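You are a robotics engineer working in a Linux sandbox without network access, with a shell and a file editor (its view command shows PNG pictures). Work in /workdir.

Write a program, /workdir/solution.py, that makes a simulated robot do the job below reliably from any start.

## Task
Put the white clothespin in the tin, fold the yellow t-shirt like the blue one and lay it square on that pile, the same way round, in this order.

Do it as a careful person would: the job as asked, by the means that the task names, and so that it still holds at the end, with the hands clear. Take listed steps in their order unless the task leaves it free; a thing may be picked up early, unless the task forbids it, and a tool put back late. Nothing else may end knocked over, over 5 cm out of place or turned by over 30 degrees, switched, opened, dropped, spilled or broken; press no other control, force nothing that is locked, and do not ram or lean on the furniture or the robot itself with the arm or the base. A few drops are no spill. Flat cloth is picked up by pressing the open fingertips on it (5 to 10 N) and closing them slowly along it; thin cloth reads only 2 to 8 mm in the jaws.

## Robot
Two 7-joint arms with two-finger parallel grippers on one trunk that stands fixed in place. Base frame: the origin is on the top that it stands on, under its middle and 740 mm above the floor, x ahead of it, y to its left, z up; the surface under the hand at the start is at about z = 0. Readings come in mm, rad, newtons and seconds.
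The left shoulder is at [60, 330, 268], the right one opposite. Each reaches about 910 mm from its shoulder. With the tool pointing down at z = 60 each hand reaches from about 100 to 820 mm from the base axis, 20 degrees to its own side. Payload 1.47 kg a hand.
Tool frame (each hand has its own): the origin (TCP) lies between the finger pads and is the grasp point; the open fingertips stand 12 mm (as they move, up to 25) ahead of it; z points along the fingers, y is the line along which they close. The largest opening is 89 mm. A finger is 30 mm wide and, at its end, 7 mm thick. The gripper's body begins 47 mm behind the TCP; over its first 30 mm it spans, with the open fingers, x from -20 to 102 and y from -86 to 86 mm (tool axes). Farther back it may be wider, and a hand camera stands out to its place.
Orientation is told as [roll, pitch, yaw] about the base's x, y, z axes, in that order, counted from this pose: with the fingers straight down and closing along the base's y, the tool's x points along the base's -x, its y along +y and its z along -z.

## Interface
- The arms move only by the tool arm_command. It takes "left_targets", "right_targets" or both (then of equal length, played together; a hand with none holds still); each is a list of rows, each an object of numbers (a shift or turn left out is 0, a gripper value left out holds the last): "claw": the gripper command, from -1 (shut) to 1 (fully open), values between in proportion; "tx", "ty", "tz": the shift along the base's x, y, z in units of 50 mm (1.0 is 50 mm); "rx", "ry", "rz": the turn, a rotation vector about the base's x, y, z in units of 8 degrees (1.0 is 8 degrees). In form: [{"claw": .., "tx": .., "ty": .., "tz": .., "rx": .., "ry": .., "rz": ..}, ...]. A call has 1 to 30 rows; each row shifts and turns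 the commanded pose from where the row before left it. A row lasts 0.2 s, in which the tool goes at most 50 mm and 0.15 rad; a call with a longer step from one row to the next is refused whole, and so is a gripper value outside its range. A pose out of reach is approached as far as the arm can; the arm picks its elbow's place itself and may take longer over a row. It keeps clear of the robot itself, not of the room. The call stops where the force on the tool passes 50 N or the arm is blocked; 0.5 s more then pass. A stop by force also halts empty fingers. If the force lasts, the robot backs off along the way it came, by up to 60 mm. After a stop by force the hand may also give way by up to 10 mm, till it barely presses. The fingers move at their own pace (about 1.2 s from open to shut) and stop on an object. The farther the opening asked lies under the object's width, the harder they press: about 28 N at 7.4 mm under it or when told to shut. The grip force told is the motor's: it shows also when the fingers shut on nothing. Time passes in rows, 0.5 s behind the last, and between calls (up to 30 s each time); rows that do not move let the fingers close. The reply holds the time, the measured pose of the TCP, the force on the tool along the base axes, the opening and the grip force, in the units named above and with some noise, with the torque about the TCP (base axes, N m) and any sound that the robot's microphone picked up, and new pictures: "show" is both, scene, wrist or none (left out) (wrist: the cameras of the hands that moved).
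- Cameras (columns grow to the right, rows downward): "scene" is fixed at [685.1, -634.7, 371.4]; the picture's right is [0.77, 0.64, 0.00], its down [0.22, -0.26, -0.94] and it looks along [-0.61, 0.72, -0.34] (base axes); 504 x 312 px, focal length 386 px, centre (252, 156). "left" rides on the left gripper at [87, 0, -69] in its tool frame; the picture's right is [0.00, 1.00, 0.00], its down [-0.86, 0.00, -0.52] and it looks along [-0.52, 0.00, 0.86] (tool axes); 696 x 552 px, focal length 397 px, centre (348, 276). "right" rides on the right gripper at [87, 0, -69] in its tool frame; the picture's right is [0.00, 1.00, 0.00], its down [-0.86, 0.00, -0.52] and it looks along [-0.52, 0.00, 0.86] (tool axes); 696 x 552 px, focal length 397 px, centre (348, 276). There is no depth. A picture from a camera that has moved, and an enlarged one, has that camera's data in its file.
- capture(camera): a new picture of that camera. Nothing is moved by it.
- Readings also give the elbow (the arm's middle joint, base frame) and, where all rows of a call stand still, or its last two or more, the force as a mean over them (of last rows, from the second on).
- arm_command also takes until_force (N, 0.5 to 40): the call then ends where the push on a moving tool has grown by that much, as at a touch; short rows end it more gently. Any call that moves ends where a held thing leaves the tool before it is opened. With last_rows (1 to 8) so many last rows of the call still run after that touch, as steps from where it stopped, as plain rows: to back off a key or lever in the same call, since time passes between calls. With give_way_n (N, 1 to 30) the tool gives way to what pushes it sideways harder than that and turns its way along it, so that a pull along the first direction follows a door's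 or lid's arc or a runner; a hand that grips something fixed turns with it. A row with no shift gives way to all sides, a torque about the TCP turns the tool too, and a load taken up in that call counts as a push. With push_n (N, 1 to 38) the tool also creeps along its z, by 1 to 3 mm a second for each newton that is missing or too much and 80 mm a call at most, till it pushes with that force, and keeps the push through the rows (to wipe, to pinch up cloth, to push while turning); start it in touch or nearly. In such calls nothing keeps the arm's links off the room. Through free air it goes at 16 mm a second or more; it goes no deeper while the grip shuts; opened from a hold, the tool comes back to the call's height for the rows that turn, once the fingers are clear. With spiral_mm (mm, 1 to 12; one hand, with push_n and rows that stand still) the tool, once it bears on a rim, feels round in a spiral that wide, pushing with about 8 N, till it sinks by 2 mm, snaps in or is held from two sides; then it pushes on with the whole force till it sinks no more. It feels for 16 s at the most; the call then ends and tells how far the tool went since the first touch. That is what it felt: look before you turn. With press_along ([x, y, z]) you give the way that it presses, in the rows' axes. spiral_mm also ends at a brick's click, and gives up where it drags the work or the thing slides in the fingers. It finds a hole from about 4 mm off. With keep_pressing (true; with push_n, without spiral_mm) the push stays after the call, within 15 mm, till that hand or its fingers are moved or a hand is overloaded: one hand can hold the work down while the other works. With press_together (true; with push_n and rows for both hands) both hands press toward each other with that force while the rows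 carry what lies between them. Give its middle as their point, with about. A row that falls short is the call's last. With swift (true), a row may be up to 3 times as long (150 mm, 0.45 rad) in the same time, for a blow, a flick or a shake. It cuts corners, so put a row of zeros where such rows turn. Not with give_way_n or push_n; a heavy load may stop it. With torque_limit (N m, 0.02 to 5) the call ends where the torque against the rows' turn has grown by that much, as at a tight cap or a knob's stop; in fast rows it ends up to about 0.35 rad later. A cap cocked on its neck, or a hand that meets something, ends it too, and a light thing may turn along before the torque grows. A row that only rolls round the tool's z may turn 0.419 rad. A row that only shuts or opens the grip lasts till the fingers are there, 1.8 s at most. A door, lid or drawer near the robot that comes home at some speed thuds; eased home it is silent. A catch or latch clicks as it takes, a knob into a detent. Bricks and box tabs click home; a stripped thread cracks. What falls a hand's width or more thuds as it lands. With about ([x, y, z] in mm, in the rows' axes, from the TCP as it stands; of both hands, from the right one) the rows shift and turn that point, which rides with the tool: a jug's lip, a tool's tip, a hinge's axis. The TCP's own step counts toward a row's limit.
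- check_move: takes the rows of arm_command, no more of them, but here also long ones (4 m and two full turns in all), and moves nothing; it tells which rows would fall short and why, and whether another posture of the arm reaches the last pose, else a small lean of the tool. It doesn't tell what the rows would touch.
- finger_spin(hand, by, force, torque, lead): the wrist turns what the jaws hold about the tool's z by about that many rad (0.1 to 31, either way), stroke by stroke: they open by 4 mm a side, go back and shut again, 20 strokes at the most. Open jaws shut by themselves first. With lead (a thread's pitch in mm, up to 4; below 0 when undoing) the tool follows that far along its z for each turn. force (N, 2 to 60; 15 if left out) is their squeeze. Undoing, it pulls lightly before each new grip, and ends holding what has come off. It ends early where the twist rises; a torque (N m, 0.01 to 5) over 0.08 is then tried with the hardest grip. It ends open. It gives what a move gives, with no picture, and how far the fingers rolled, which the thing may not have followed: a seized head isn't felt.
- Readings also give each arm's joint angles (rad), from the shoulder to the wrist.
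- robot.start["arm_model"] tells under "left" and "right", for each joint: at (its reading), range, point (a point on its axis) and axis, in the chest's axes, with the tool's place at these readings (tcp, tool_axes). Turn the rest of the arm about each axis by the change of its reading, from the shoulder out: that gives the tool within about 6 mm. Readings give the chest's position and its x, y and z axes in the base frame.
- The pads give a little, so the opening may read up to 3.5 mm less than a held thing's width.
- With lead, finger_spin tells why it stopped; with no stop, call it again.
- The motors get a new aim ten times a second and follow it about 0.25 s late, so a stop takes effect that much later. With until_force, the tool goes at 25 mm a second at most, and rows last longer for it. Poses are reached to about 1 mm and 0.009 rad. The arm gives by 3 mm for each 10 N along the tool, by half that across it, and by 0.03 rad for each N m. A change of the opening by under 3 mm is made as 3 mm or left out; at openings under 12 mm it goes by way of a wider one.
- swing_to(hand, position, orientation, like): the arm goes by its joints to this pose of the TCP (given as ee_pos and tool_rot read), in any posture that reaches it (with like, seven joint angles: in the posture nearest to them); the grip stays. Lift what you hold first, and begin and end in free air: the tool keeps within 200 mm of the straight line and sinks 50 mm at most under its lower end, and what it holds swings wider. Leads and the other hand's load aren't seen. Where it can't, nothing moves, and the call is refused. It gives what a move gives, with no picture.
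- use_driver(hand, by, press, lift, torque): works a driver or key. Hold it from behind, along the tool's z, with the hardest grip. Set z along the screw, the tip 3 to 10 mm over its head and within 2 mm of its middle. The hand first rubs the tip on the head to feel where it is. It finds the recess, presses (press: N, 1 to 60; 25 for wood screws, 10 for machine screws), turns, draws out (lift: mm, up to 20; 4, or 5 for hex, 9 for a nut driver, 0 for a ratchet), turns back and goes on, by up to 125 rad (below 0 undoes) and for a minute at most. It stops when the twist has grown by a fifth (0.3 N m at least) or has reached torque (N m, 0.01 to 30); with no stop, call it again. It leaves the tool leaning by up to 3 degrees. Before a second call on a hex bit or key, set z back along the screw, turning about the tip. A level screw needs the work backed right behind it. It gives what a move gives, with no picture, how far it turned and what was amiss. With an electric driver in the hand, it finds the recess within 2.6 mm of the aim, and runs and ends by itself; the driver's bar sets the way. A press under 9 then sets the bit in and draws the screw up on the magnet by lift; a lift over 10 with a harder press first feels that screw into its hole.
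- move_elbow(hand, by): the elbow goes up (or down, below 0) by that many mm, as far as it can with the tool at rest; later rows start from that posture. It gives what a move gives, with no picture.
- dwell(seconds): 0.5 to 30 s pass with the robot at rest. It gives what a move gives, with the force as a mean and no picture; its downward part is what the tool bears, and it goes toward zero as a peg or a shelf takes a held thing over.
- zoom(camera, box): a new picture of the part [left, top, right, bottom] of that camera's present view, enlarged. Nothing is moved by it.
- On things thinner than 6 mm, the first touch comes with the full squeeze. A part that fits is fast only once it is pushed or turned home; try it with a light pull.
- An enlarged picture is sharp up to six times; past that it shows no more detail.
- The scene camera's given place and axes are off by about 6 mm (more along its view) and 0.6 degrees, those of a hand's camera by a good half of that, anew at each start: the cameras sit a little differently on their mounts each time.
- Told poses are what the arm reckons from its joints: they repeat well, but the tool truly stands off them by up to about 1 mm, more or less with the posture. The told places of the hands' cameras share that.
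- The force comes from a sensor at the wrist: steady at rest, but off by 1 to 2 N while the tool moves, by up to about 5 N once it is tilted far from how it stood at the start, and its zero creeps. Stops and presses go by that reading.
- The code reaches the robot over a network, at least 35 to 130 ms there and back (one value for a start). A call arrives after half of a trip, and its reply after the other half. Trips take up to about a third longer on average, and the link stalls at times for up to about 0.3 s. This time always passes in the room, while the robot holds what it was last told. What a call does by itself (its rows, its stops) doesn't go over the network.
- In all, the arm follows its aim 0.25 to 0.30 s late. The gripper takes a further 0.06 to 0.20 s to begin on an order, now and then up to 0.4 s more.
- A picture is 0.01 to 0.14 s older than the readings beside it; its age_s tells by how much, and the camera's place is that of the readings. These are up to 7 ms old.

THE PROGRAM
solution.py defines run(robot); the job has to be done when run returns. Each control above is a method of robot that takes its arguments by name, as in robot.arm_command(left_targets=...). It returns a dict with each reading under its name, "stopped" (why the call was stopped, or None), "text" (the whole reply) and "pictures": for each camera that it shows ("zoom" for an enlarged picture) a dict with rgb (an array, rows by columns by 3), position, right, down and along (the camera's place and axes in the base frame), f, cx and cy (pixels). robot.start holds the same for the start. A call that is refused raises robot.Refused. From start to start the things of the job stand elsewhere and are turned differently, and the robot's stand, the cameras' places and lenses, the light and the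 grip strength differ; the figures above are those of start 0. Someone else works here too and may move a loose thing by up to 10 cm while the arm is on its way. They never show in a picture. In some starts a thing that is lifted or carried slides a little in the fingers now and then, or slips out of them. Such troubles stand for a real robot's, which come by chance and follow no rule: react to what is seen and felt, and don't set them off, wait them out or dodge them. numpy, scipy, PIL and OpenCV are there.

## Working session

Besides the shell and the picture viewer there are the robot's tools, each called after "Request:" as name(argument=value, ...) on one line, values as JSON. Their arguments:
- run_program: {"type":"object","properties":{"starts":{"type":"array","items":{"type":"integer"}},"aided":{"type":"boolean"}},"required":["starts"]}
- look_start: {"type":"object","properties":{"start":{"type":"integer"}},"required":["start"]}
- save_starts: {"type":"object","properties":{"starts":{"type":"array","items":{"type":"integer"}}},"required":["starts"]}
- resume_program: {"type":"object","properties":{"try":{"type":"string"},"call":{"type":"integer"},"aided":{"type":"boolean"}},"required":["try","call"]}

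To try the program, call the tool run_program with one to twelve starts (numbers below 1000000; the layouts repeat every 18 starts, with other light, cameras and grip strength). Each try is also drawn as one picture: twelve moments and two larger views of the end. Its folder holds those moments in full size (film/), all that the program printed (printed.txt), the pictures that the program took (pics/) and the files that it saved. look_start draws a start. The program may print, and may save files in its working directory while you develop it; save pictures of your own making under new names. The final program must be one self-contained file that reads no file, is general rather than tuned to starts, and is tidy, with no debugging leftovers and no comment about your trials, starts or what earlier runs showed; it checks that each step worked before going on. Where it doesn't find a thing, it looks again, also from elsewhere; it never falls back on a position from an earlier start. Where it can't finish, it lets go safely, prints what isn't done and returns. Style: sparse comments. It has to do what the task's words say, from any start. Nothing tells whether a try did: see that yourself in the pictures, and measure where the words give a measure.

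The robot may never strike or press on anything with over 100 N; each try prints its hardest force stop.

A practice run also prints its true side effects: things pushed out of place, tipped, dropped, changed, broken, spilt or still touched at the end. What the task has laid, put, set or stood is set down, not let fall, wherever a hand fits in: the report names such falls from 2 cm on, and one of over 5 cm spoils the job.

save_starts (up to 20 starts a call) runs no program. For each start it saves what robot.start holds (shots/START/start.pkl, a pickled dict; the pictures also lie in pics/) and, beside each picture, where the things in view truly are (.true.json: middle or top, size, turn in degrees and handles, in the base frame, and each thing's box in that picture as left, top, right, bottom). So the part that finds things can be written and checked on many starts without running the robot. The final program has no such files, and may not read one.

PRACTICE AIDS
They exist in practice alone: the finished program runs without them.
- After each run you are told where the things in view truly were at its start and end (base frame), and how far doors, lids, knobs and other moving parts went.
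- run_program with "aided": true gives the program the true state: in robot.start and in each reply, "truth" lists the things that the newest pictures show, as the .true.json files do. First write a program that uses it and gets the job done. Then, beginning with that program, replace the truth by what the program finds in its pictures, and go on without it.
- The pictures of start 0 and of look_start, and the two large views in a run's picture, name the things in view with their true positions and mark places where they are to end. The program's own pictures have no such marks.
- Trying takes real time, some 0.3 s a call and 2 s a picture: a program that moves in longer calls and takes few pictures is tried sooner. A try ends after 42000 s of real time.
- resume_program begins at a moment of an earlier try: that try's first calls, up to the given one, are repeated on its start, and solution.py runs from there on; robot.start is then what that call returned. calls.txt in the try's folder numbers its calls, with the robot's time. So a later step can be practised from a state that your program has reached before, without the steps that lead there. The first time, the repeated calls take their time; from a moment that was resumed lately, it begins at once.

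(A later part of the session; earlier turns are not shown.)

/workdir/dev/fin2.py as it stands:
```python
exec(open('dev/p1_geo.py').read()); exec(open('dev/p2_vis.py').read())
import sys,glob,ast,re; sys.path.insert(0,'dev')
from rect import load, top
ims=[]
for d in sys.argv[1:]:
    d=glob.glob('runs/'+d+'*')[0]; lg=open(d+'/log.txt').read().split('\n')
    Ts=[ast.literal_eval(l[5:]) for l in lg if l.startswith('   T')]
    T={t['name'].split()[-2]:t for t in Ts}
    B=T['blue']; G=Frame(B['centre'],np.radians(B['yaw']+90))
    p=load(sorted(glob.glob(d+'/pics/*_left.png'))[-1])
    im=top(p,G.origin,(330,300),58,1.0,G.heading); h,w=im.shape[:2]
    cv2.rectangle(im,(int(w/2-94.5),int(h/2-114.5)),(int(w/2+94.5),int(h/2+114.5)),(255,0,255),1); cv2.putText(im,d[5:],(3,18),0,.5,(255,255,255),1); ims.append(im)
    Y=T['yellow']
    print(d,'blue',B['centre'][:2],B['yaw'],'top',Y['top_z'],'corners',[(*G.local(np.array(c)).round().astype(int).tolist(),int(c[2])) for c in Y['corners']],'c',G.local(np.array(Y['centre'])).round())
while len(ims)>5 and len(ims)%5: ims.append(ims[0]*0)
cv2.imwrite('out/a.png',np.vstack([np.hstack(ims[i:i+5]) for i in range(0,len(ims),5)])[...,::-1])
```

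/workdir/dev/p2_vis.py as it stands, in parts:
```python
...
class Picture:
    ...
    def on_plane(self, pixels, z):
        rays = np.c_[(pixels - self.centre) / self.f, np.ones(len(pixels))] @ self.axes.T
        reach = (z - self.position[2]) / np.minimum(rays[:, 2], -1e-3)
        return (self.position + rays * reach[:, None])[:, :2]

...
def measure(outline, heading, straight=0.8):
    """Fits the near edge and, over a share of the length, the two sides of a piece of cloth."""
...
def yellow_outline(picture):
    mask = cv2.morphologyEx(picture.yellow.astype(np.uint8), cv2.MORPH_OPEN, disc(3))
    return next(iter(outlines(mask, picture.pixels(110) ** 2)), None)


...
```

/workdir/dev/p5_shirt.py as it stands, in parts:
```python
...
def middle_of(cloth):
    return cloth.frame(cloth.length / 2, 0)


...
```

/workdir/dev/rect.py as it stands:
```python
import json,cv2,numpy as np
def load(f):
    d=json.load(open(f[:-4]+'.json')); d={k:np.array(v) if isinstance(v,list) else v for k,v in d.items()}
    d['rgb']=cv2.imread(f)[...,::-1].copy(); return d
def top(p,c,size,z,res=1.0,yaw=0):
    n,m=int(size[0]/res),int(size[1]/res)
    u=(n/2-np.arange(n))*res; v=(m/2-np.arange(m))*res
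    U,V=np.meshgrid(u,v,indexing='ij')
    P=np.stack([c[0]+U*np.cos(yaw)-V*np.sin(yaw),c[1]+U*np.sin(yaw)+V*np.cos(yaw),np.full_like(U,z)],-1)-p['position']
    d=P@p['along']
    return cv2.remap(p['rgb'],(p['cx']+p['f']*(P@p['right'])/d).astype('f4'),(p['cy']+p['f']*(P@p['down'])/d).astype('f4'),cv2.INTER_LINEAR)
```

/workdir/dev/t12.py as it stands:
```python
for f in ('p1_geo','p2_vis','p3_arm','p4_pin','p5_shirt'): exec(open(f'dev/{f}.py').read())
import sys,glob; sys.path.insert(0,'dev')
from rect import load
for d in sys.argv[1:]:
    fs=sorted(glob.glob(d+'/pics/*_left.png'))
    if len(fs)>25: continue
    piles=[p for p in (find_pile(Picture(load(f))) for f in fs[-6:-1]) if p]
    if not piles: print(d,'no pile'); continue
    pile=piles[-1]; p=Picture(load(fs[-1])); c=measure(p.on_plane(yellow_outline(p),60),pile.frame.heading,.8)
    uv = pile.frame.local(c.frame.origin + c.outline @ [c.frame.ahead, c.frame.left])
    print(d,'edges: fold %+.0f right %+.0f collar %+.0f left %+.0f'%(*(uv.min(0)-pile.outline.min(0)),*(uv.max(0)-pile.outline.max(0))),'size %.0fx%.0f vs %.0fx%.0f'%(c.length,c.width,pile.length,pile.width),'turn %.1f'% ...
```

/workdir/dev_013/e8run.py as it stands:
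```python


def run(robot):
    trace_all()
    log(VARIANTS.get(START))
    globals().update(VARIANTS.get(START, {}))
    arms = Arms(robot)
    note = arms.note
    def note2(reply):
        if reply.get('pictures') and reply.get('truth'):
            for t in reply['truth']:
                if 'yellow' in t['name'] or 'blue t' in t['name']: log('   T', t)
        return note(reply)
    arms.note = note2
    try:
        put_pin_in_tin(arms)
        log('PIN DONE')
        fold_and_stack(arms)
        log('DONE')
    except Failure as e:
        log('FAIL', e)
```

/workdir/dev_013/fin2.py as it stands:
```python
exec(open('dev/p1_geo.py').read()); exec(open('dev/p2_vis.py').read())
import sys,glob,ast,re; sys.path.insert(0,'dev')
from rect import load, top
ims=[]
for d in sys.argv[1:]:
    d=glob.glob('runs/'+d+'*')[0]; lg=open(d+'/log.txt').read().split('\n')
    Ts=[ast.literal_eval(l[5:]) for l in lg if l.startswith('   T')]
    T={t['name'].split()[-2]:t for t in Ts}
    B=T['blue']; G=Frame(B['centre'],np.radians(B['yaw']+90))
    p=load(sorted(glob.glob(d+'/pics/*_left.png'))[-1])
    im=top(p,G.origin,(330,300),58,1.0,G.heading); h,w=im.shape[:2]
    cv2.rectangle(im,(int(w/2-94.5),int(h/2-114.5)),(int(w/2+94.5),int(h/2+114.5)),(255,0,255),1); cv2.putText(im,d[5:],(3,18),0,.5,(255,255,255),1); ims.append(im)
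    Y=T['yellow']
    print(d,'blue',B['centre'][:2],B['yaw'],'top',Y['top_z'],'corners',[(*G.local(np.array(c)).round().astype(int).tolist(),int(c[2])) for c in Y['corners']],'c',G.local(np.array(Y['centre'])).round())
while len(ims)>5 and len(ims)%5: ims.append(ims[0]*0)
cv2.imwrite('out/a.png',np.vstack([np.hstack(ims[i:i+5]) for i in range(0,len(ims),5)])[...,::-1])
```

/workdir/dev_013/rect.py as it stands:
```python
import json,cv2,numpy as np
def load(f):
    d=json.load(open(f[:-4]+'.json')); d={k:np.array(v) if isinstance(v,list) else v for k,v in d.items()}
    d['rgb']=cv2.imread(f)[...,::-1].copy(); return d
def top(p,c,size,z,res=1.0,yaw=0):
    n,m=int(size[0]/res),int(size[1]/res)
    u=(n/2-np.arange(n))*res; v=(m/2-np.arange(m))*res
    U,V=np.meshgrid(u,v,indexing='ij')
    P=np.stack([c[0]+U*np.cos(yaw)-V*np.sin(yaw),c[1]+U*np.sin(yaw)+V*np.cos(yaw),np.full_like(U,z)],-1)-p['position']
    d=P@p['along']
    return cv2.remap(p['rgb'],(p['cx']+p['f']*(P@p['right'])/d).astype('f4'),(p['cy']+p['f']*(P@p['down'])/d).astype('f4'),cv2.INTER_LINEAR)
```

```bash
cd /workdir; cut -c1-260 runs/020_start104/log.txt | tail -90; ls runs/020_start104 runs/020_start104/film
```

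```text
   way_down left F(65,-178,-2) checks 4 heading 176 pitch 0.30 roll -0.12
22.2 w84   l [64, -178, 72] f=[-0.4, 0.0, 0.3] w=59.9
   T {'name': 'yellow t-shirt', 'centre': [366.0, 11.0, 2.0], 'corners': [[157.0, -183.0, 2.0], [511.0, -226.0, 3.0], [449.0, 275.0, 3.0], [116.0, 148.0, 2.0]], 'top_z': 8.0, 'own_corners': [[116.0, 148.0, 2.0], [157.0, -183.0, 2.0], [511.0, -226.0, 3.0], [449
   find_pin F(64,-178,-2)
23.8 w90   l [64, -178, 38] f=[-0.5, 0.1, 0.2] w=31.9
26.0 w96 ['until_force']  l [63, -179, 8] f=[-0.5, 0.0, 0.3] w=31.9
27.5 w100   l [63, -179, 8] f=[-0.6, -0.5, 1.1] w=15.1
28.7 w107   l [63, -179, 56] f=[-0.5, -0.1, 0.0] w=15.1
   pick_pin True
   way_down left F(235,402,63) checks 1 heading -117 pitch 0.30 roll 0.00
34.7 w133   l [235, 402, 56] f=[-0.5, 0.1, 0.5] w=15.1
   T {'name': 'yellow t-shirt', 'centre': [366.0, 11.0, 2.0], 'corners': [[157.0, -183.0, 2.0], [511.0, -226.0, 3.0], [449.0, 275.0, 3.0], [116.0, 148.0, 2.0]], 'top_z': 8.0, 'own_corners': [[116.0, 148.0, 2.0], [157.0, -183.0, 2.0], [511.0, -226.0, 3.0], [449
   T {'name': 'folded blue t-shirt', 'centre': [488.0, 399.0, 31.0], 'size': [189.0, 229.0, 21.0], 'yaw': -93.0, 'tilt': 0, 'foot_top_z': [21.0, 42.0]}
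   find_tin Tin(F(241,394,64) 116x84 lane 4)
35.7 w140   l [235, 402, 56] f=[-0.7, 0.1, 0.5] w=15.1
37.7 w150 ['until_force']  l [235, 401, 20] f=[-0.8, 0.0, 0.4] w=15.1
39.7 w160 ['until_force'] stopped in row 7 (left hand): the force on the tool changed by as much as was as l [236, 402, 12] f=[-0.6, 0.2, 0.7] w=15.1
40.9 w166   l [235, 402, 12] f=[-0.7, 0.2, 0.9] w=26.0
42.1 w169   l [235, 402, 57] f=[-0.5, 0.1, 0.5] w=26.0
   set_pin_down True
42.9 w172   l [236, 402, 56] f=[-0.6, 0.3, 0.6] w=26.0
44.0 w174   l [236, 402, 130] f=[-0.7, 0.3, 0.5] w=26.0
49.0 w188   l [233, 393, 156] f=[0.6, 0.3, -0.3] w=88.8
   T {'name': 'yellow t-shirt', 'centre': [366.0, 11.0, 2.0], 'corners': [[157.0, -183.0, 2.0], [511.0, -226.0, 3.0], [449.0, 275.0, 3.0], [116.0, 148.0, 2.0]], 'top_z': 8.0, 'own_corners': [[116.0, 148.0, 2.0], [157.0, -183.0, 2.0], [511.0, -226.0, 3.0], [449
   T {'name': 'folded blue t-shirt', 'centre': [488.0, 399.0, 31.0], 'size': [189.0, 229.0, 21.0], 'yaw': -93.0, 'tilt': 0, 'foot_top_z': [21.0, 42.0]}
   find_pin F(234,404,65)
   find_tin Tin(F(242,398,63) 125x85 lane 9)
   pin_is_in_tin True
52.6 w200   l [443, 480, 372] f=[0.6, 0.4, -0.3] w=88.8 r [442, -29, 372] f=[-0.4, -0.2, 0.0] w=88.8
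   T {'name': 'yellow t-shirt', 'centre': [366.0, 11.0, 2.0], 'corners': [[157.0, -183.0, 2.0], [511.0, -226.0, 3.0], [449.0, 275.0, 3.0], [116.0, 148.0, 2.0]], 'top_z': 8.0, 'own_corners': [[116.0, 148.0, 2.0], [157.0, -183.0, 2.0], [511.0, -226.0, 3.0], [449
   T {'name': 'folded blue t-shirt', 'centre': [488.0, 399.0, 31.0], 'size': [189.0, 229.0, 21.0], 'yaw': -93.0, 'tilt': 0, 'foot_top_z': [21.0, 42.0]}
   find_blue F(486,401,0)
56.0 w210   r [350, -397, 305] f=[0.1, -0.1, 0.1] w=88.8
57.7 w215   l [453, 401, 283] f=[0.5, 0.5, -0.1] w=88.8
   T {'name': 'yellow t-shirt', 'centre': [366.0, 11.0, 2.0], 'corners': [[157.0, -183.0, 2.0], [511.0, -226.0, 3.0], [449.0, 275.0, 3.0], [116.0, 148.0, 2.0]], 'top_z': 8.0, 'own_corners': [[116.0, 148.0, 2.0], [157.0, -183.0, 2.0], [511.0, -226.0, 3.0], [449
   T {'name': 'folded blue t-shirt', 'centre': [488.0, 399.0, 31.0], 'size': [189.0, 229.0, 21.0], 'yaw': -93.0, 'tilt': 0, 'foot_top_z': [21.0, 42.0]}
   find_pile Cloth(F(379,404,-2) 215x174 v -89..89)
   find_blue F(487,399,0)
61.1 w226   l [442, 482, 372] f=[0.7, 0.4, -0.2] w=88.8 r [443, -30, 371] f=[-0.5, 0.0, 0.2] w=88.8
   T {'name': 'yellow t-shirt', 'centre': [366.0, 11.0, 2.0], 'corners': [[157.0, -183.0, 2.0], [511.0, -226.0, 3.0], [449.0, 275.0, 3.0], [116.0, 148.0, 2.0]], 'top_z': 8.0, 'own_corners': [[116.0, 148.0, 2.0], [157.0, -183.0, 2.0], [511.0, -226.0, 3.0], [449
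   T {'name': 'folded blue t-shirt', 'centre': [488.0, 399.0, 31.0], 'size': [189.0, 229.0, 21.0], 'yaw': -93.0, 'tilt': 0, 'foot_top_z': [21.0, 42.0]}
   find_yellow F(347,144,0)
64.5 w237   r [350, -396, 306] f=[0.3, -0.1, 0.0] w=88.8
67.6 w246   l [322, 144, 445] f=[0.8, 0.3, -0.2] w=88.8
   T {'name': 'yellow t-shirt', 'centre': [366.0, 11.0, 2.0], 'corners': [[157.0, -183.0, 2.0], [511.0, -226.0, 3.0], [449.0, 275.0, 3.0], [116.0, 148.0, 2.0]], 'top_z': 8.0, 'own_corners': [[116.0, 148.0, 2.0], [157.0, -183.0, 2.0], [511.0, -226.0, 3.0], [449
69.5 w253   l [326, 28, 445] f=[0.6, 0.6, -0.1] w=88.8
   T {'name': 'yellow t-shirt', 'centre': [366.0, 11.0, 2.0], 'corners': [[157.0, -183.0, 2.0], [511.0, -226.0, 3.0], [449.0, 275.0, 3.0], [116.0, 148.0, 2.0]], 'top_z': 8.0, 'own_corners': [[116.0, 148.0, 2.0], [157.0, -183.0, 2.0], [511.0, -226.0, 3.0], [449
   see_cloth Cloth(F(133,-15,7) 451x332 v -259..260)
73.8 w267   r [166, -99, 113] f=[-0.1, -0.2, -0.3] w=31.9 l [551, -47, 114] f=[-0.3, 0.2, -0.1] w=31.9
75.8 w319   r [166, -99, 4] f=[0.0, -0.1, 0.2] w=31.9 l [551, -48, 5] f=[0.0, 0.0, 0.0] w=31.6
77.0 w389 ['push_n']  r [166, -98, 2] f=[-1.9, -2.4, 14.4] w=32.8 l [552, -49, 2] f=[-0.8, 0.5, 7.2] w=31.9
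80.0 w576 ['push_n']  r [167, -97, 2] f=[-0.2, 0.7, 4.7] w=3.9 l [553, -49, 2] f=[-1.7, 1.0, 7.7] w=3.6
   pinch .
84.4 w987   r [164, -120, 7] f=[0.2, 0.3, 3.0] w=3.9 l [555, -66, 5] f=[-0.7, 0.3, 2.8] w=3.6
85.6 w1037   r [164, -121, 6] f=[0.5, -0.3, 0.7] w=26.0 l [554, -67, 4] f=[-0.3, -0.8, 2.9] w=25.5
86.9 w1063   r [169, -153, 58] f=[0.1, 0.0, -0.1] w=26.0 l [560, -100, 57] f=[0.0, -0.3, -0.3] w=25.5
87.9 w1068   r [241, -153, 58] f=[-0.1, -0.2, -0.2] w=26.0
88.9 w1070   r [240, -153, 130] f=[-0.6, -0.1, -0.1] w=26.0
92.7 w1079   r [350, -396, 306] f=[0.1, 0.1, 0.0] w=88.8
93.7 w1081   l [560, -100, 130] f=[-0.4, 0.0, -0.2] w=25.5
98.0 w1091   l [326, 53, 426] f=[0.7, 0.3, -0.2] w=88.8
   T {'name': 'yellow t-shirt', 'centre': [363.0, 14.0, 4.0], 'corners': [[152.0, -135.0, 10.0], [573.0, -71.0, 10.0], [447.0, 241.0, 2.0], [115.0, 107.0, 2.0]], 'top_z': 18.0, 'own_corners': [[115.0, 107.0, 2.0], [141.0, -59.0, 2.0], [469.0, 42.0, 1.0], [447.
   see_cloth Cloth(F(131,-12,8) 446x247 v -125..217)
103.0 w1103   r [146, 34, 114] f=[0.0, 0.2, 0.0] w=32.5 l [531, 85, 114] f=[-0.2, 0.2, 0.0] w=32.5
104.2 w1113   r [146, 34, 4] f=[-0.2, -0.2, 0.1] w=32.5 l [532, 87, 4] f=[-0.2, 0.0, 0.2] w=32.5
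105.4 w1152 ['push_n']  r [147, 36, 2] f=[-0.6, -2.1, 8.3] w=32.8 l [532, 86, 2] f=[-2.0, 0.8, 7.6] w=32.5
108.2 w1253 ['push_n']  r [147, 37, 2] f=[-0.2, 0.4, 6.4] w=3.9 l [532, 85, 2] f=[-1.1, 0.3, 7.2] w=3.6
   pinch .
111.6 w1569   r [142, 32, 6] f=[0.6, -0.6, 2.3] w=3.9 l [533, 87, 6] f=[-1.0, -0.6, 2.8] w=3.6
114.0 w1692   r [143, 32, 5] f=[0.6, 0.4, 1.7] w=25.5 l [534, 88, 5] f=[-0.8, -0.3, 1.3] w=25.5
115.2 w1732   r [138, 68, 58] f=[0.1, 0.2, 0.0] w=26.0 l [528, 121, 57] f=[0.0, 0.0, -0.2] w=25.5
116.5 w1735   r [240, 68, 58] f=[0.2, 0.1, 0.0] w=26.0
117.5 w1738   r [239, 68, 97] f=[0.1, 0.0, -0.1] w=26.0
   SHORT None rip_force: 0.0 | right_joint angles: [0.278, 0.065, 0.873, 2.325, -0.066, 0.771, 1.054] | right_elbow: [98.9, -277.0, 557.8] | right hand out of reach, approached as far as the arm can: row 2 (row 2: the arm would meet the other arm; short by 33.
119.7 w1747   r [240, 68, 97] f=[0.0, 0.0, -0.1] w=88.8
   SHORT None p_force: 0.0 | right_joint angles: [0.278, 0.065, 0.873, 2.323, -0.066, 0.773, 1.054] | right_elbow: [99.9, -277.0, 558.1] | right hand out of reach, approached as far as the arm can: row 2 (row 2: the arm would meet the other arm; short by 43.0 
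120.8 w1751   l [529, 121, 130] f=[0.0, 0.3, 0.0] w=25.5
124.8 w1763   l [332, -11, 426] f=[0.6, 0.4, -0.6] w=88.5
   T {'name': 'yellow t-shirt', 'centre': [367.0, -11.0, 8.0], 'corners': [[154.0, -130.0, 13.0], [573.0, -60.0, 12.0], [544.0, 100.0, 5.0], [127.0, 42.0, 12.0]], 'top_z': 27.0, 'own_corners': [[133.0, -21.0, 2.0], [142.0, -59.0, 2.0], [475.0, -8.0, 8.0], [466
   T {'name': 'folded blue t-shirt', 'centre': [488.0, 399.0, 31.0], 'size': [189.0, 229.0, 21.0], 'yaw': -93.0, 'tilt': 0, 'foot_top_z': [21.0, 42.0]}
   see_cloth Cloth(F(135,-41,8) 447x171 v -91..89)
126.7 w1771  stopped in row 4 (left hand): the arm was blocked (arm near the other arm); the  l [334, -5, 396] f=[0.6, 0.4, 0.0] w=67.5 r [255, 57, 99] f=[0.2, 0.2, 0.1] w=67.5
   SHORT stopped in row 4 (left hand): the arm was blocked (arm near the other arm); the commanded pose is now the measured one , -0.038, 0.775, 1.143] | right_elbow: [94.0, -279.9, 560.0] | left joints allow a turn about the tool's z of: [0.524, -0.873] | rig
127.5 w1774   r [254, 57, 130] f=[-0.1, -0.1, -0.2] w=67.5
129.0 w1782   l [353, 24, 389] f=[0.6, -0.1, -0.5] w=88.5 r [267, 45, 136] f=[0.1, -0.1, 0.2] w=88.8
   SHORT None 014] | right_elbow: [62.9, -290.0, 562.9] | right hand out of reach, approached as far as the arm can: row 2 (row 2: the arm would meet the other arm; short by 25.0 mm and 0.0 rad) | left joints allow a turn about the tool's z of: [0.524, -0.175]
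130.4 w1789  stopped in row 3 (left hand): the arm was blocked (arm near the other arm); the  l [354, 25, 389] f=[0.7, 0.2, -0.2] w=67.5 r [268, 45, 136] f=[0.3, 0.1, 0.1] w=67.5
   SHORT stopped in row 3 (left hand): the arm was blocked (arm near the other arm); the commanded pose is now the measured one , 0.079, 0.883, 1.018] | right_elbow: [62.9, -290.0, 562.9] | left joints allow a turn about the tool's z of: [0.524, -0.175] | righ
134.9 w1810   l [349, 396, 305] f=[0.2, 0.0, 0.0] w=88.5 r [349, -396, 306] f=[0.0, 0.1, -0.1] w=88.8
END
runs/020_start104:
calls.txt
film
film.png
log.txt
pics
printed.txt
solution.py

runs/020_start104/film:
00_0s.png
01_11s.png
02_22s.png
03_35s.png
04_49s.png
05_61s.png
06_74s.png
07_86s.png
08_98s.png
09_112s.png
10_125s.png
11_135s.png
```

View /workdir/runs/020_start104/film.png

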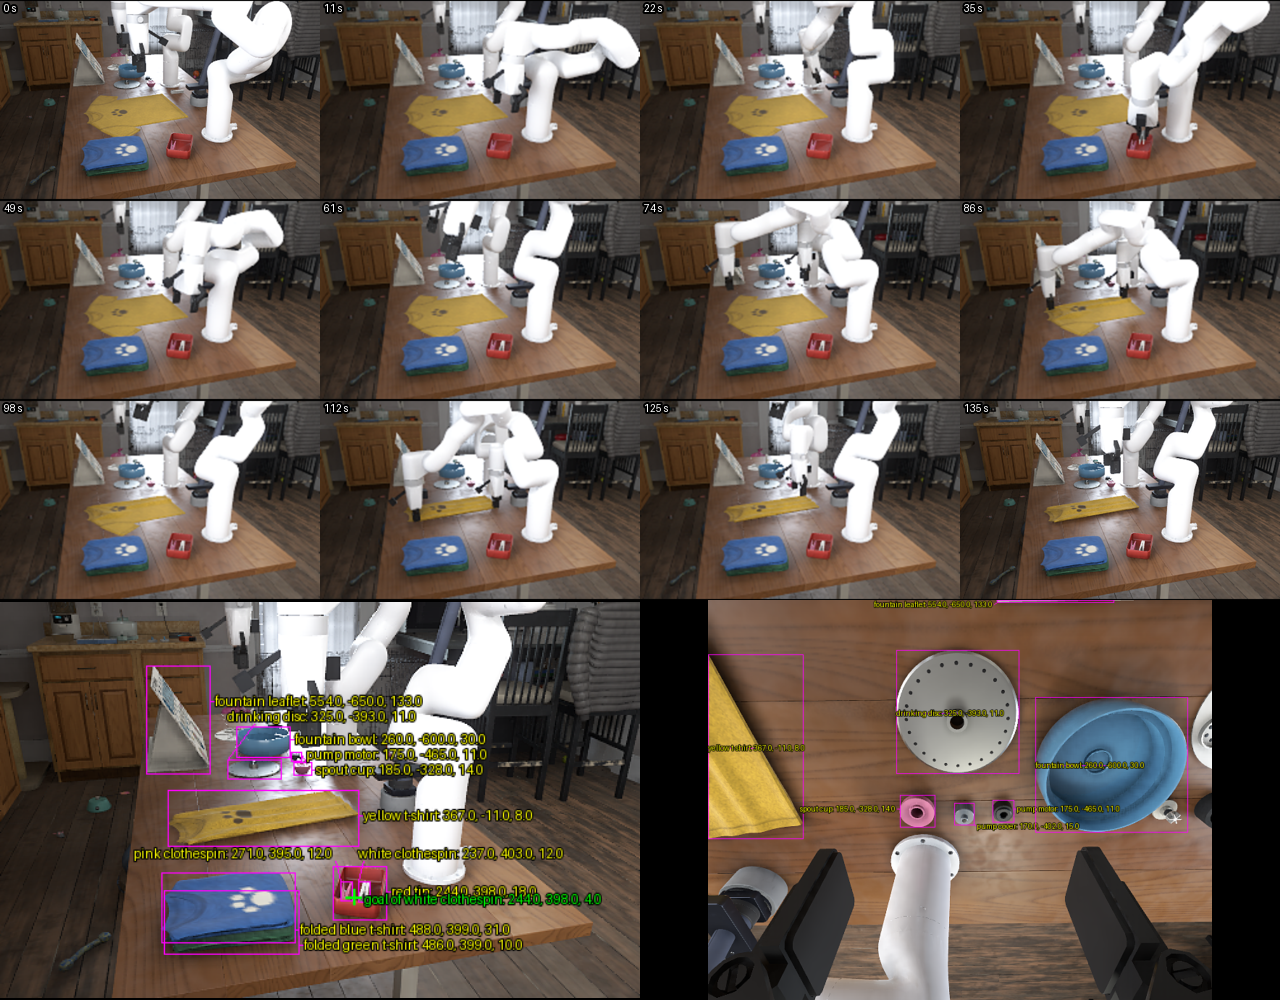

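```bash
cd /workdir; python3 dev/t12.py runs/020*; python3 dev/fin2.py 020_start90 020_start96 020_start98 020_start102 020_start106 020_start97 020_start99 020_start100 020_start105 020_start103 020_start93; grep -c SHORT runs/020*/log.txt; grep -h "overlap_error" runs/020*/log.txt | head -40
```

```text
runs/020_start100 edges: fold -9 right -2 collar +5 left +19 size 230x190 vs 217x175 turn 1.8 fill 0.90
runs/020_start102 edges: fold -8 right +1 collar +12 left +19 size 225x187 vs 218x176 turn 5.3 fill 0.86
runs/020_start103 edges: fold -2 right -9 collar +8 left +10 size 226x188 vs 216x175 turn 1.7 fill 0.88
runs/020_start104 edges: fold -207 right -438 collar -8 left -398 size 401x154 vs 217x176 turn 10.6 fill 0.88
runs/020_start105 edges: fold -5 right -7 collar +8 left +14 size 225x190 vs 214x173 turn 2.3 fill 0.89
runs/020_start106 edges: fold -6 right -7 collar +1 left +15 size 223x185 vs 215x174 turn 0.4 fill 0.86
runs/020_start90 edges: fold +1 right -9 collar +11 left +24 size 224x196 vs 218x176 turn 3.2 fill 0.84
runs/020_start93 edges: fold -3 right -7 collar +14 left +19 size 226x185 vs 212x171 turn 5.7 fill 0.86
runs/020_start96 edges: fold -7 right +1 collar +8 left +20 size 225x178 vs 212x171 turn 2.4 fill 0.86
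runs/020_start97 edges: fold -3 right -7 collar +14 left +23 size 227x189 vs 218x176 turn 5.5 fill 0.82
runs/020_start98 edges: fold -6 right -3 collar +7 left +18 size 224x186 vs 214x173 turn 1.6 fill 0.88
runs/020_start99 edges: fold -2 right -12 collar +9 left +22 size 224x200 vs 216x175 turn 2.7 fill 0.84
runs/020_start90 blue [467.0, 365.0] -95.0 top 74.0 corners [(-98, -92, 53), (94, -100, 45), (73, 115, 55), (-106, 83, 47)] c [-8.  4.]
runs/020_start96 blue [474.0, 380.0] -88.0 top 74.0 corners [(-111, -83, 50), (96, -80, 62), (75, 111, 48), (-114, 82, 56)] c [-13.   7.]
runs/020_start98 blue [472.0, 470.0] -94.0 top 71.0 corners [(93, -87, 64), (85, 107, 54), (-104, 91, 64), (-110, -85, 54)] c [-10.   6.]
runs/020_start102 blue [509.0, 299.0] -82.0 top 72.0 corners [(-92, -93, 50), (97, -84, 54), (71, 111, 53), (-116, 79, 63)] c [-11.   8.]
runs/020_start106 blue [464.0, 472.0] -92.0 top 75.0 corners [(-109, -89, 51), (87, -95, 64), (76, 103, 47), (-109, 77, 61)] c [-13.  -3.]
runs/020_start97 blue [407.0, 299.0] -75.0 top 73.0 corners [(-96, -96, 59), (100, -97, 48), (72, 112, 56), (-113, 76, 52)] c [-10.   5.]
runs/020_start99 blue [522.0, 342.0] -76.0 top 74.0 corners [(-104, -92, 59), (86, -103, 46), (74, 115, 54), (-107, 82, 49)] c [-11.   4.]
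runs/020_start100 blue [486.0, 644.0] -74.0 top 70.0 corners [(-111, -90, 55), (89, -87, 59), (90, 110, 57), (-115, 94, 58)] c [-14.   8.]
runs/020_start105 blue [463.0, 655.0] -99.0 top 74.0 corners [(99, -88, 64), (86, 104, 57), (-114, 77, 53), (-105, -96, 56)] c [-10.   3.]
runs/020_start103 blue [498.0, 461.0] -79.0 top 71.0 corners [(-109, -83, 58), (93, -97, 61), (89, 98, 60), (-108, 80, 55)] c [-9.  2.]
runs/020_start93 blue [448.0, 676.0] -89.0 top 76.0 corners [(-101, -96, 59), (111, -82, 53), (94, 90, 52), (-109, 67, 60)] c [-8. -1.]
runs/020_start100/log.txt:0
runs/020_start102/log.txt:0
runs/020_start103/log.txt:0
runs/020_start104/log.txt:5
runs/020_start105/log.txt:0
runs/020_start106/log.txt:0
runs/020_start90/log.txt:0
runs/020_start93/log.txt:0
runs/020_start96/log.txt:0
runs/020_start97/log.txt:2
runs/020_start98/log.txt:0
runs/020_start99/log.txt:0
   overlap_error 495.4
   overlap_error 19.3
   overlap_error 296.4
   overlap_error 18.2
   overlap_error 435.8
   overlap_error 10.0
   overlap_error 531.0
   overlap_error 13.2
   overlap_error 462.9
   overlap_error 15.0
   overlap_error 395.4
   overlap_error 23.5
   overlap_error 537.1
   overlap_error 19.3
   overlap_error 396.2
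   overlap_error 20.1
   overlap_error 313.7
   overlap_error 22.4
   overlap_error 470.8
   overlap_error 18.0
   overlap_error 342.6
   overlap_error 22.1
```

View /workdir/out/a.png

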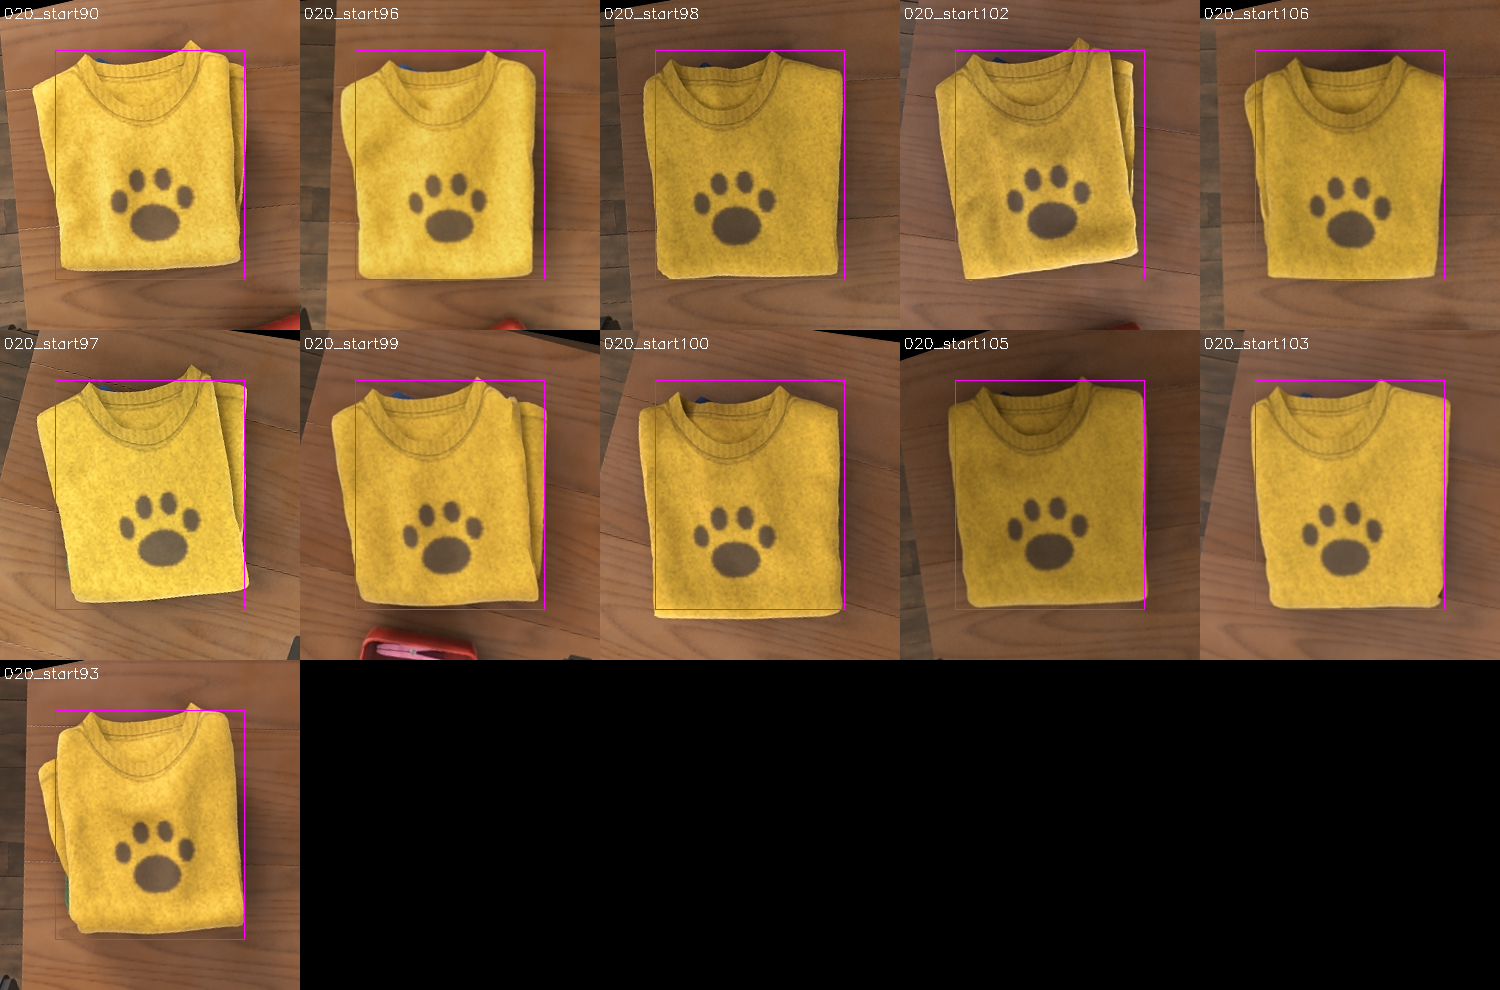

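```bash
cd /workdir; grep -B6 -A12 SHORT runs/020_start97/log.txt | grep -v "^   T" | cut -c1-420; grep -v "^   T" runs/020_start102/log.txt | grep -E "see_cloth|pinch|lay_on|pick_pin|overlap|push_n" | cut -c1-200
```

```text
   pinch .
85.0 w827   r [136, 43, 7] f=[0.9, -0.6, 1.8] w=4.5 l [527, 91, 5] f=[-0.3, -0.5, 1.8] w=3.1
86.2 w882   r [136, 42, 6] f=[0.4, 0.3, 1.0] w=25.5 l [526, 91, 5] f=[-0.3, 0.4, 0.6] w=26.0
87.4 w917   r [133, 79, 58] f=[-0.2, 0.2, -0.2] w=25.5 l [524, 124, 58] f=[0.2, 0.2, -0.2] w=26.3
88.6 w923   r [241, 79, 58] f=[-0.2, 0.3, 0.2] w=25.5
89.5 w926   r [240, 79, 106] f=[0.1, 0.4, -0.3] w=25.5
   SHORT None t_grip_force: 0.0 | right_joint angles: [0.724, 0.063, 0.436, 2.274, -0.038, 0.81, 1.061] | right_elbow: [95.0, -270.0, 557.0] | right hand out of reach, approached as far as the arm can: row 2 (row 2: the arm would meet the other arm; short by 24.0 mm and 0.0 rad) | right joints allow a turn about the tool's z of: [0.0, -4.014] | chest position: [0.1, 0.1, 267.9] | chest axes: [[1.0, 0.0, 0.0], [0.0, 1
91.8 w931   r [240, 80, 106] f=[0.4, 0.1, -0.1] w=88.8
   SHORT None t_grip_force: 0.1 | right_joint angles: [0.724, 0.065, 0.436, 2.272, -0.038, 0.81, 1.061] | right_elbow: [94.8, -269.1, 557.1] | right hand out of reach, approached as far as the arm can: row 2 (row 2: the arm would meet the other arm; short by 44.0 mm and 0.0 rad) | right joints allow a turn about the tool's z of: [0.0, -4.014] | chest position: [0.1, 0.1, 267.9] | chest axes: [[1.0, 0.0, 0.0], [0.0, 1
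92.7 w934   l [524, 124, 130] f=[-0.2, -0.2, 0.1] w=26.3
96.9 w945   l [335, -83, 427] f=[0.1, 0.1, 0.1] w=88.8
   see_cloth Cloth(F(132,-78,10) 448x245 v -225..129)
101.2 w961   r [162, -118, 114] f=[-0.1, -0.1, -0.2] w=31.9 l [543, -47, 114] f=[0.1, -0.1, -0.1] w=31.9
102.3 w975   r [161, -117, 4] f=[-0.3, 0.0, 0.4] w=31.9 l [543, -47, 5] f=[0.2, 0.4, 0.3] w=31.9
103.5 w1019 ['push_n']  r [162, -116, 2] f=[-0.3, -0.7, 4.4] w=32.5 l [544, -47, 2] f=[-1.4, 0.5, 7.4] w=31.9
110.3 w1283 ['push_n']  r [162, -115, 2] f=[0.8, -0.9, 8.4] w=4.5 l [544, -47, 2] f=[0.5, 0.6, 7.1] w=4.8
   pinch .
113.5 w1462   r [158, -119, 7] f=[0.0, 0.8, 2.7] w=4.5 l [545, -46, 4] f=[-0.3, 0.0, 2.5] w=4.5
114.9 w1515   r [158, -120, 6] f=[0.4, -0.1, 1.0] w=25.5 l [544, -46, 4] f=[-0.5, -0.7, 2.6] w=25.5
   pick_pin False
   pick_pin True
   see_cloth Cloth(F(190,-114,7) 450x332 v -259..260)
99.8 w401 ['push_n']  r [202, -24, 2] f=[-1.1, -2.2, 9.5] w=32.0 l [589, 19, 1] f=[-2.3, 0.9, 7.4] w=32.4
106.7 w740 ['push_n']  r [203, -23, 2] f=[-0.4, 0.8, 6.5] w=4.4 l [589, 18, 2] f=[-1.4, -0.2, 6.9] w=4.4
   pinch .
   see_cloth Cloth(F(189,-75,9) 447x256 v -223..131)
133.3 w1161 ['push_n']  r [219, -120, 2] f=[-1.4, -1.5, 10.6] w=32.4 l [603, -59, 1] f=[-1.9, -0.1, 6.9] w=32.4
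135.9 w1279 ['push_n']  r [220, -119, 2] f=[0.4, 0.8, 6.1] w=3.9 l [604, -58, 1] f=[-1.5, 0.3, 7.2] w=3.9
   pinch .
   see_cloth Cloth(F(181,-46,9) 447x174 v -90..89)
159.5 w1830 ['push_n']  l [385, 48, 0] f=[-0.5, -0.3, 1.8] w=68.1 r [405, -72, 0] f=[-0.4, -0.3, 1.9] w=68.1
160.8 w1916 ['push_n']  l [386, 47, -1] f=[-1.1, 0.2, 5.3] w=68.1 r [406, -72, -2] f=[-0.6, -1.1, 6.8] w=68.8
164.1 w2161 ['push_n']  l [387, 47, 4] f=[-0.9, 0.0, 8.1] w=7.1 r [406, -70, 5] f=[-0.9, 0.4, 6.2] w=8.7
   pinch .
   see_cloth Cloth(F(345,-20,9) 223x180 v -94..95)
   overlap_error 296.4
   see_cloth Cloth(F(346,-21,9) 221x179 v -93..94)
195.2 w2902 ['push_n']  l [443, 68, 3] f=[-0.4, 0.0, 1.1] w=54.1
196.4 w2957 ['push_n']  l [443, 68, 2] f=[-3.9, 2.4, 9.9] w=54.7
198.5 w3089 ['push_n']  l [449, 47, 6] f=[-1.4, 1.3, 8.3] w=9.2
   pinch .
   see_cloth Cloth(F(408,282,14) 222x185 v -102..95)
   overlap_error 18.2
```

```bash
cd /workdir; cat dev/rect.py; cat > dev/pre.py <<'EOF'
for f in ('p1_geo','p2_vis','p3_arm','p4_pin','p5_shirt'): exec(open(f'dev/{f}.py').read())
import sys,glob; sys.path.insert(0,'dev')
from rect import load, top
ims=[]
k=int(sys.argv[1])
for d in sys.argv[2:]:
    d=glob.glob('runs/'+d+'*')[0]
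    p=load(sorted(glob.glob(d+'/pics/*_left.png'))[k]); P=Picture(p)
    c=measure(P.on_plane(yellow_outline(P),18),0.1,.8)
    im=top(p,middle_of(c),(330,300),18,1.0,c.frame.heading); h,w=im.shape[:2]
    cv2.rectangle(im,(int(w/2-94.5),int(h/2-114.5)),(int(w/2+94.5),int(h/2+114.5)),(255,0,255),1); cv2.putText(im,d[5:],(3,18),0,.5,(255,255,255),1); ims.append(im)
while len(ims)>5 and len(ims)%5: ims.append(ims[0]*0)
cv2.imwrite('out/b.png',np.vstack([np.hstack(ims[i:i+5]) for i in range(0,len(ims),5)])[...,::-1])
EOF
python3 dev/pre.py -2 020_start90 020_start96 020_start98 020_start102 020_start106 020_start97 020_start99 020_start100 020_start105 020_start103 020_start93; cat dev/dbg.py dev/e7.py dev/e8run.py; ls dev
```

```text
import json,cv2,numpy as np
def load(f):
    d=json.load(open(f[:-4]+'.json')); d={k:np.array(v) if isinstance(v,list) else v for k,v in d.items()}
    d['rgb']=cv2.imread(f)[...,::-1].copy(); return d
def top(p,c,size,z,res=1.0,yaw=0):
    n,m=int(size[0]/res),int(size[1]/res)
    u=(n/2-np.arange(n))*res; v=(m/2-np.arange(m))*res
    U,V=np.meshgrid(u,v,indexing='ij')
    P=np.stack([c[0]+U*np.cos(yaw)-V*np.sin(yaw),c[1]+U*np.sin(yaw)+V*np.cos(yaw),np.full_like(U,z)],-1)-p['position']
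    d=P@p['along']
    return cv2.remap(p['rgb'],(p['cx']+p['f']*(P@p['right'])/d).astype('f4'),(p['cy']+p['f']*(P@p['down'])/d).astype('f4'),cv2.INTER_LINEAR)


import os, time
T0 = time.time()
START = int(os.getcwd().split('start')[-1].split('_')[0]) if 'start' in os.getcwd() else 0


def log(*a):
    with open("log.txt", "a") as f:
        print(*a, file=f)


def brief(b, tag):
    s = b.state
    log(tag, "t=%.1f" % s["t"], "wall=%.0f" % (time.time() - T0), (s["stopped"] or "")[:90], *["%s p=%s f=%s w=%.1f" % (h[0], np.round(b.tip(h), 1), s[h + "_contact_force"], b.width(h)) for h in HANDS])


def trace_all():
    import functools
    def short(x):
        if isinstance(x, Frame): return 'F(%.0f,%.0f,%.0f)' % (*x.origin, math.degrees(x.heading))
        if isinstance(x, Tin): return 'Tin(%s %.0fx%.0f lane %.0f)' % (short(x.frame), *x[1:])
        if isinstance(x, Cloth): return 'Cloth(%s %.0fx%.0f v %.0f..%.0f)' % (short(x.frame), x.length, x.width, x.outline[:, 1].min(), x.outline[:, 1].max())
        if isinstance(x, (bool, np.bool_, type(None), str)): return str(x)
        return '.'
    def wrap_fn(name):
        f = globals()[name]
        def g(*a, **k):
            r = f(*a, **k); log('  ', name, short(r)); return r
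        globals()[name] = g
    for n in ('find_pin', 'find_tin', 'find_pile', 'find_blue', 'find_yellow', 'pick_pin', 'set_pin_down', 'pin_is_in_tin', 'see_cloth', 'pinch'):
        if n in globals(): wrap_fn(n)
    cmd, play, reach = Arms.command, Arms.play, Arms.can_reach
    def command(self, rows, **o):
        r = cmd(self, rows, **o); s = self.state
        log('%.1f' % s['t'], 'w%.0f' % (time.time() - T0), list(o) or '', (s['stopped'] or '')[:80], *['%s %s f=%s w=%.1f' % (h[0], self.tip(h).round().astype(int).tolist(), s[h + '_contact_force'], self.width(h)) for h in rows]); return r
    def play2(self, paths, **o):
        r = play(self, paths, **o)
        if not r and not o: log('   SHORT', self.state['stopped'], self.state['text'][-420:].replace('\n', ' | '), [np.round(p[-1][0]).tolist() for p in paths.values()])
        return r
    Arms.command, Arms.play = command, play2
    wd = way_down
    def way_down2(arms, hand, frame, floor, held):
        n = [0]
        def cr(h, poses): n[0] += 1; return reach(arms, h, poses)
        arms.can_reach = cr
        r = wd(arms, hand, frame, floor, held); del arms.can_reach
        log('   way_down', hand, short(frame), 'checks', n[0], r and 'heading %.0f pitch %.2f roll %.2f' % (math.degrees(bearing(r[0][1][:, 0])), math.asin(r[0][1][2, 0]), math.asin(r[0][1][2, 1])))
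        return r
    globals()['way_down'] = way_down2


_run = run


def run(robot):
    trace_all()
    log(VARIANTS.get(START))
    globals().update(VARIANTS.get(START, {}))
    note = Arms.note
    def note2(self, reply):
        if reply.get('pictures') and reply.get('truth'):
            for t in reply['truth']:
                if 'yellow' in t['name'] or 'blue t' in t['name']: log('   T', t)
        return note(self, reply)
    Arms.note = note2
    oe = overlap_error
    def oe2(a, b):
        r = oe(a, b); log('   overlap_error %.1f' % r); return r
    globals()['overlap_error'] = oe2
    _run(robot)
    log('END')
arm.py
cat.py
col.py
dbg.py
e1.py
e10run.py
e2.py
e3.py
e4.py
e5.py
e6.py
e7.py
e7run.py
e8run.py
e9run.py
ed.py
fin.py
fin2.py
lib.py
mk.sh
mkfinal.sh
mkpin.sh
mock.py
montage.py
p1_geo.py
p2_vis.py
p3_arm.py
p4_pin.py
p5_shirt.py
pre.py
queue.json
rect.py
t1.py
t10.py
t11.py
t12.py
t2.py
t3.py
t4.py
t5.py
t6.py
t7.py
t8.py
t9.py
tr.py
v6.py
var.py
vis.py
x.json
```

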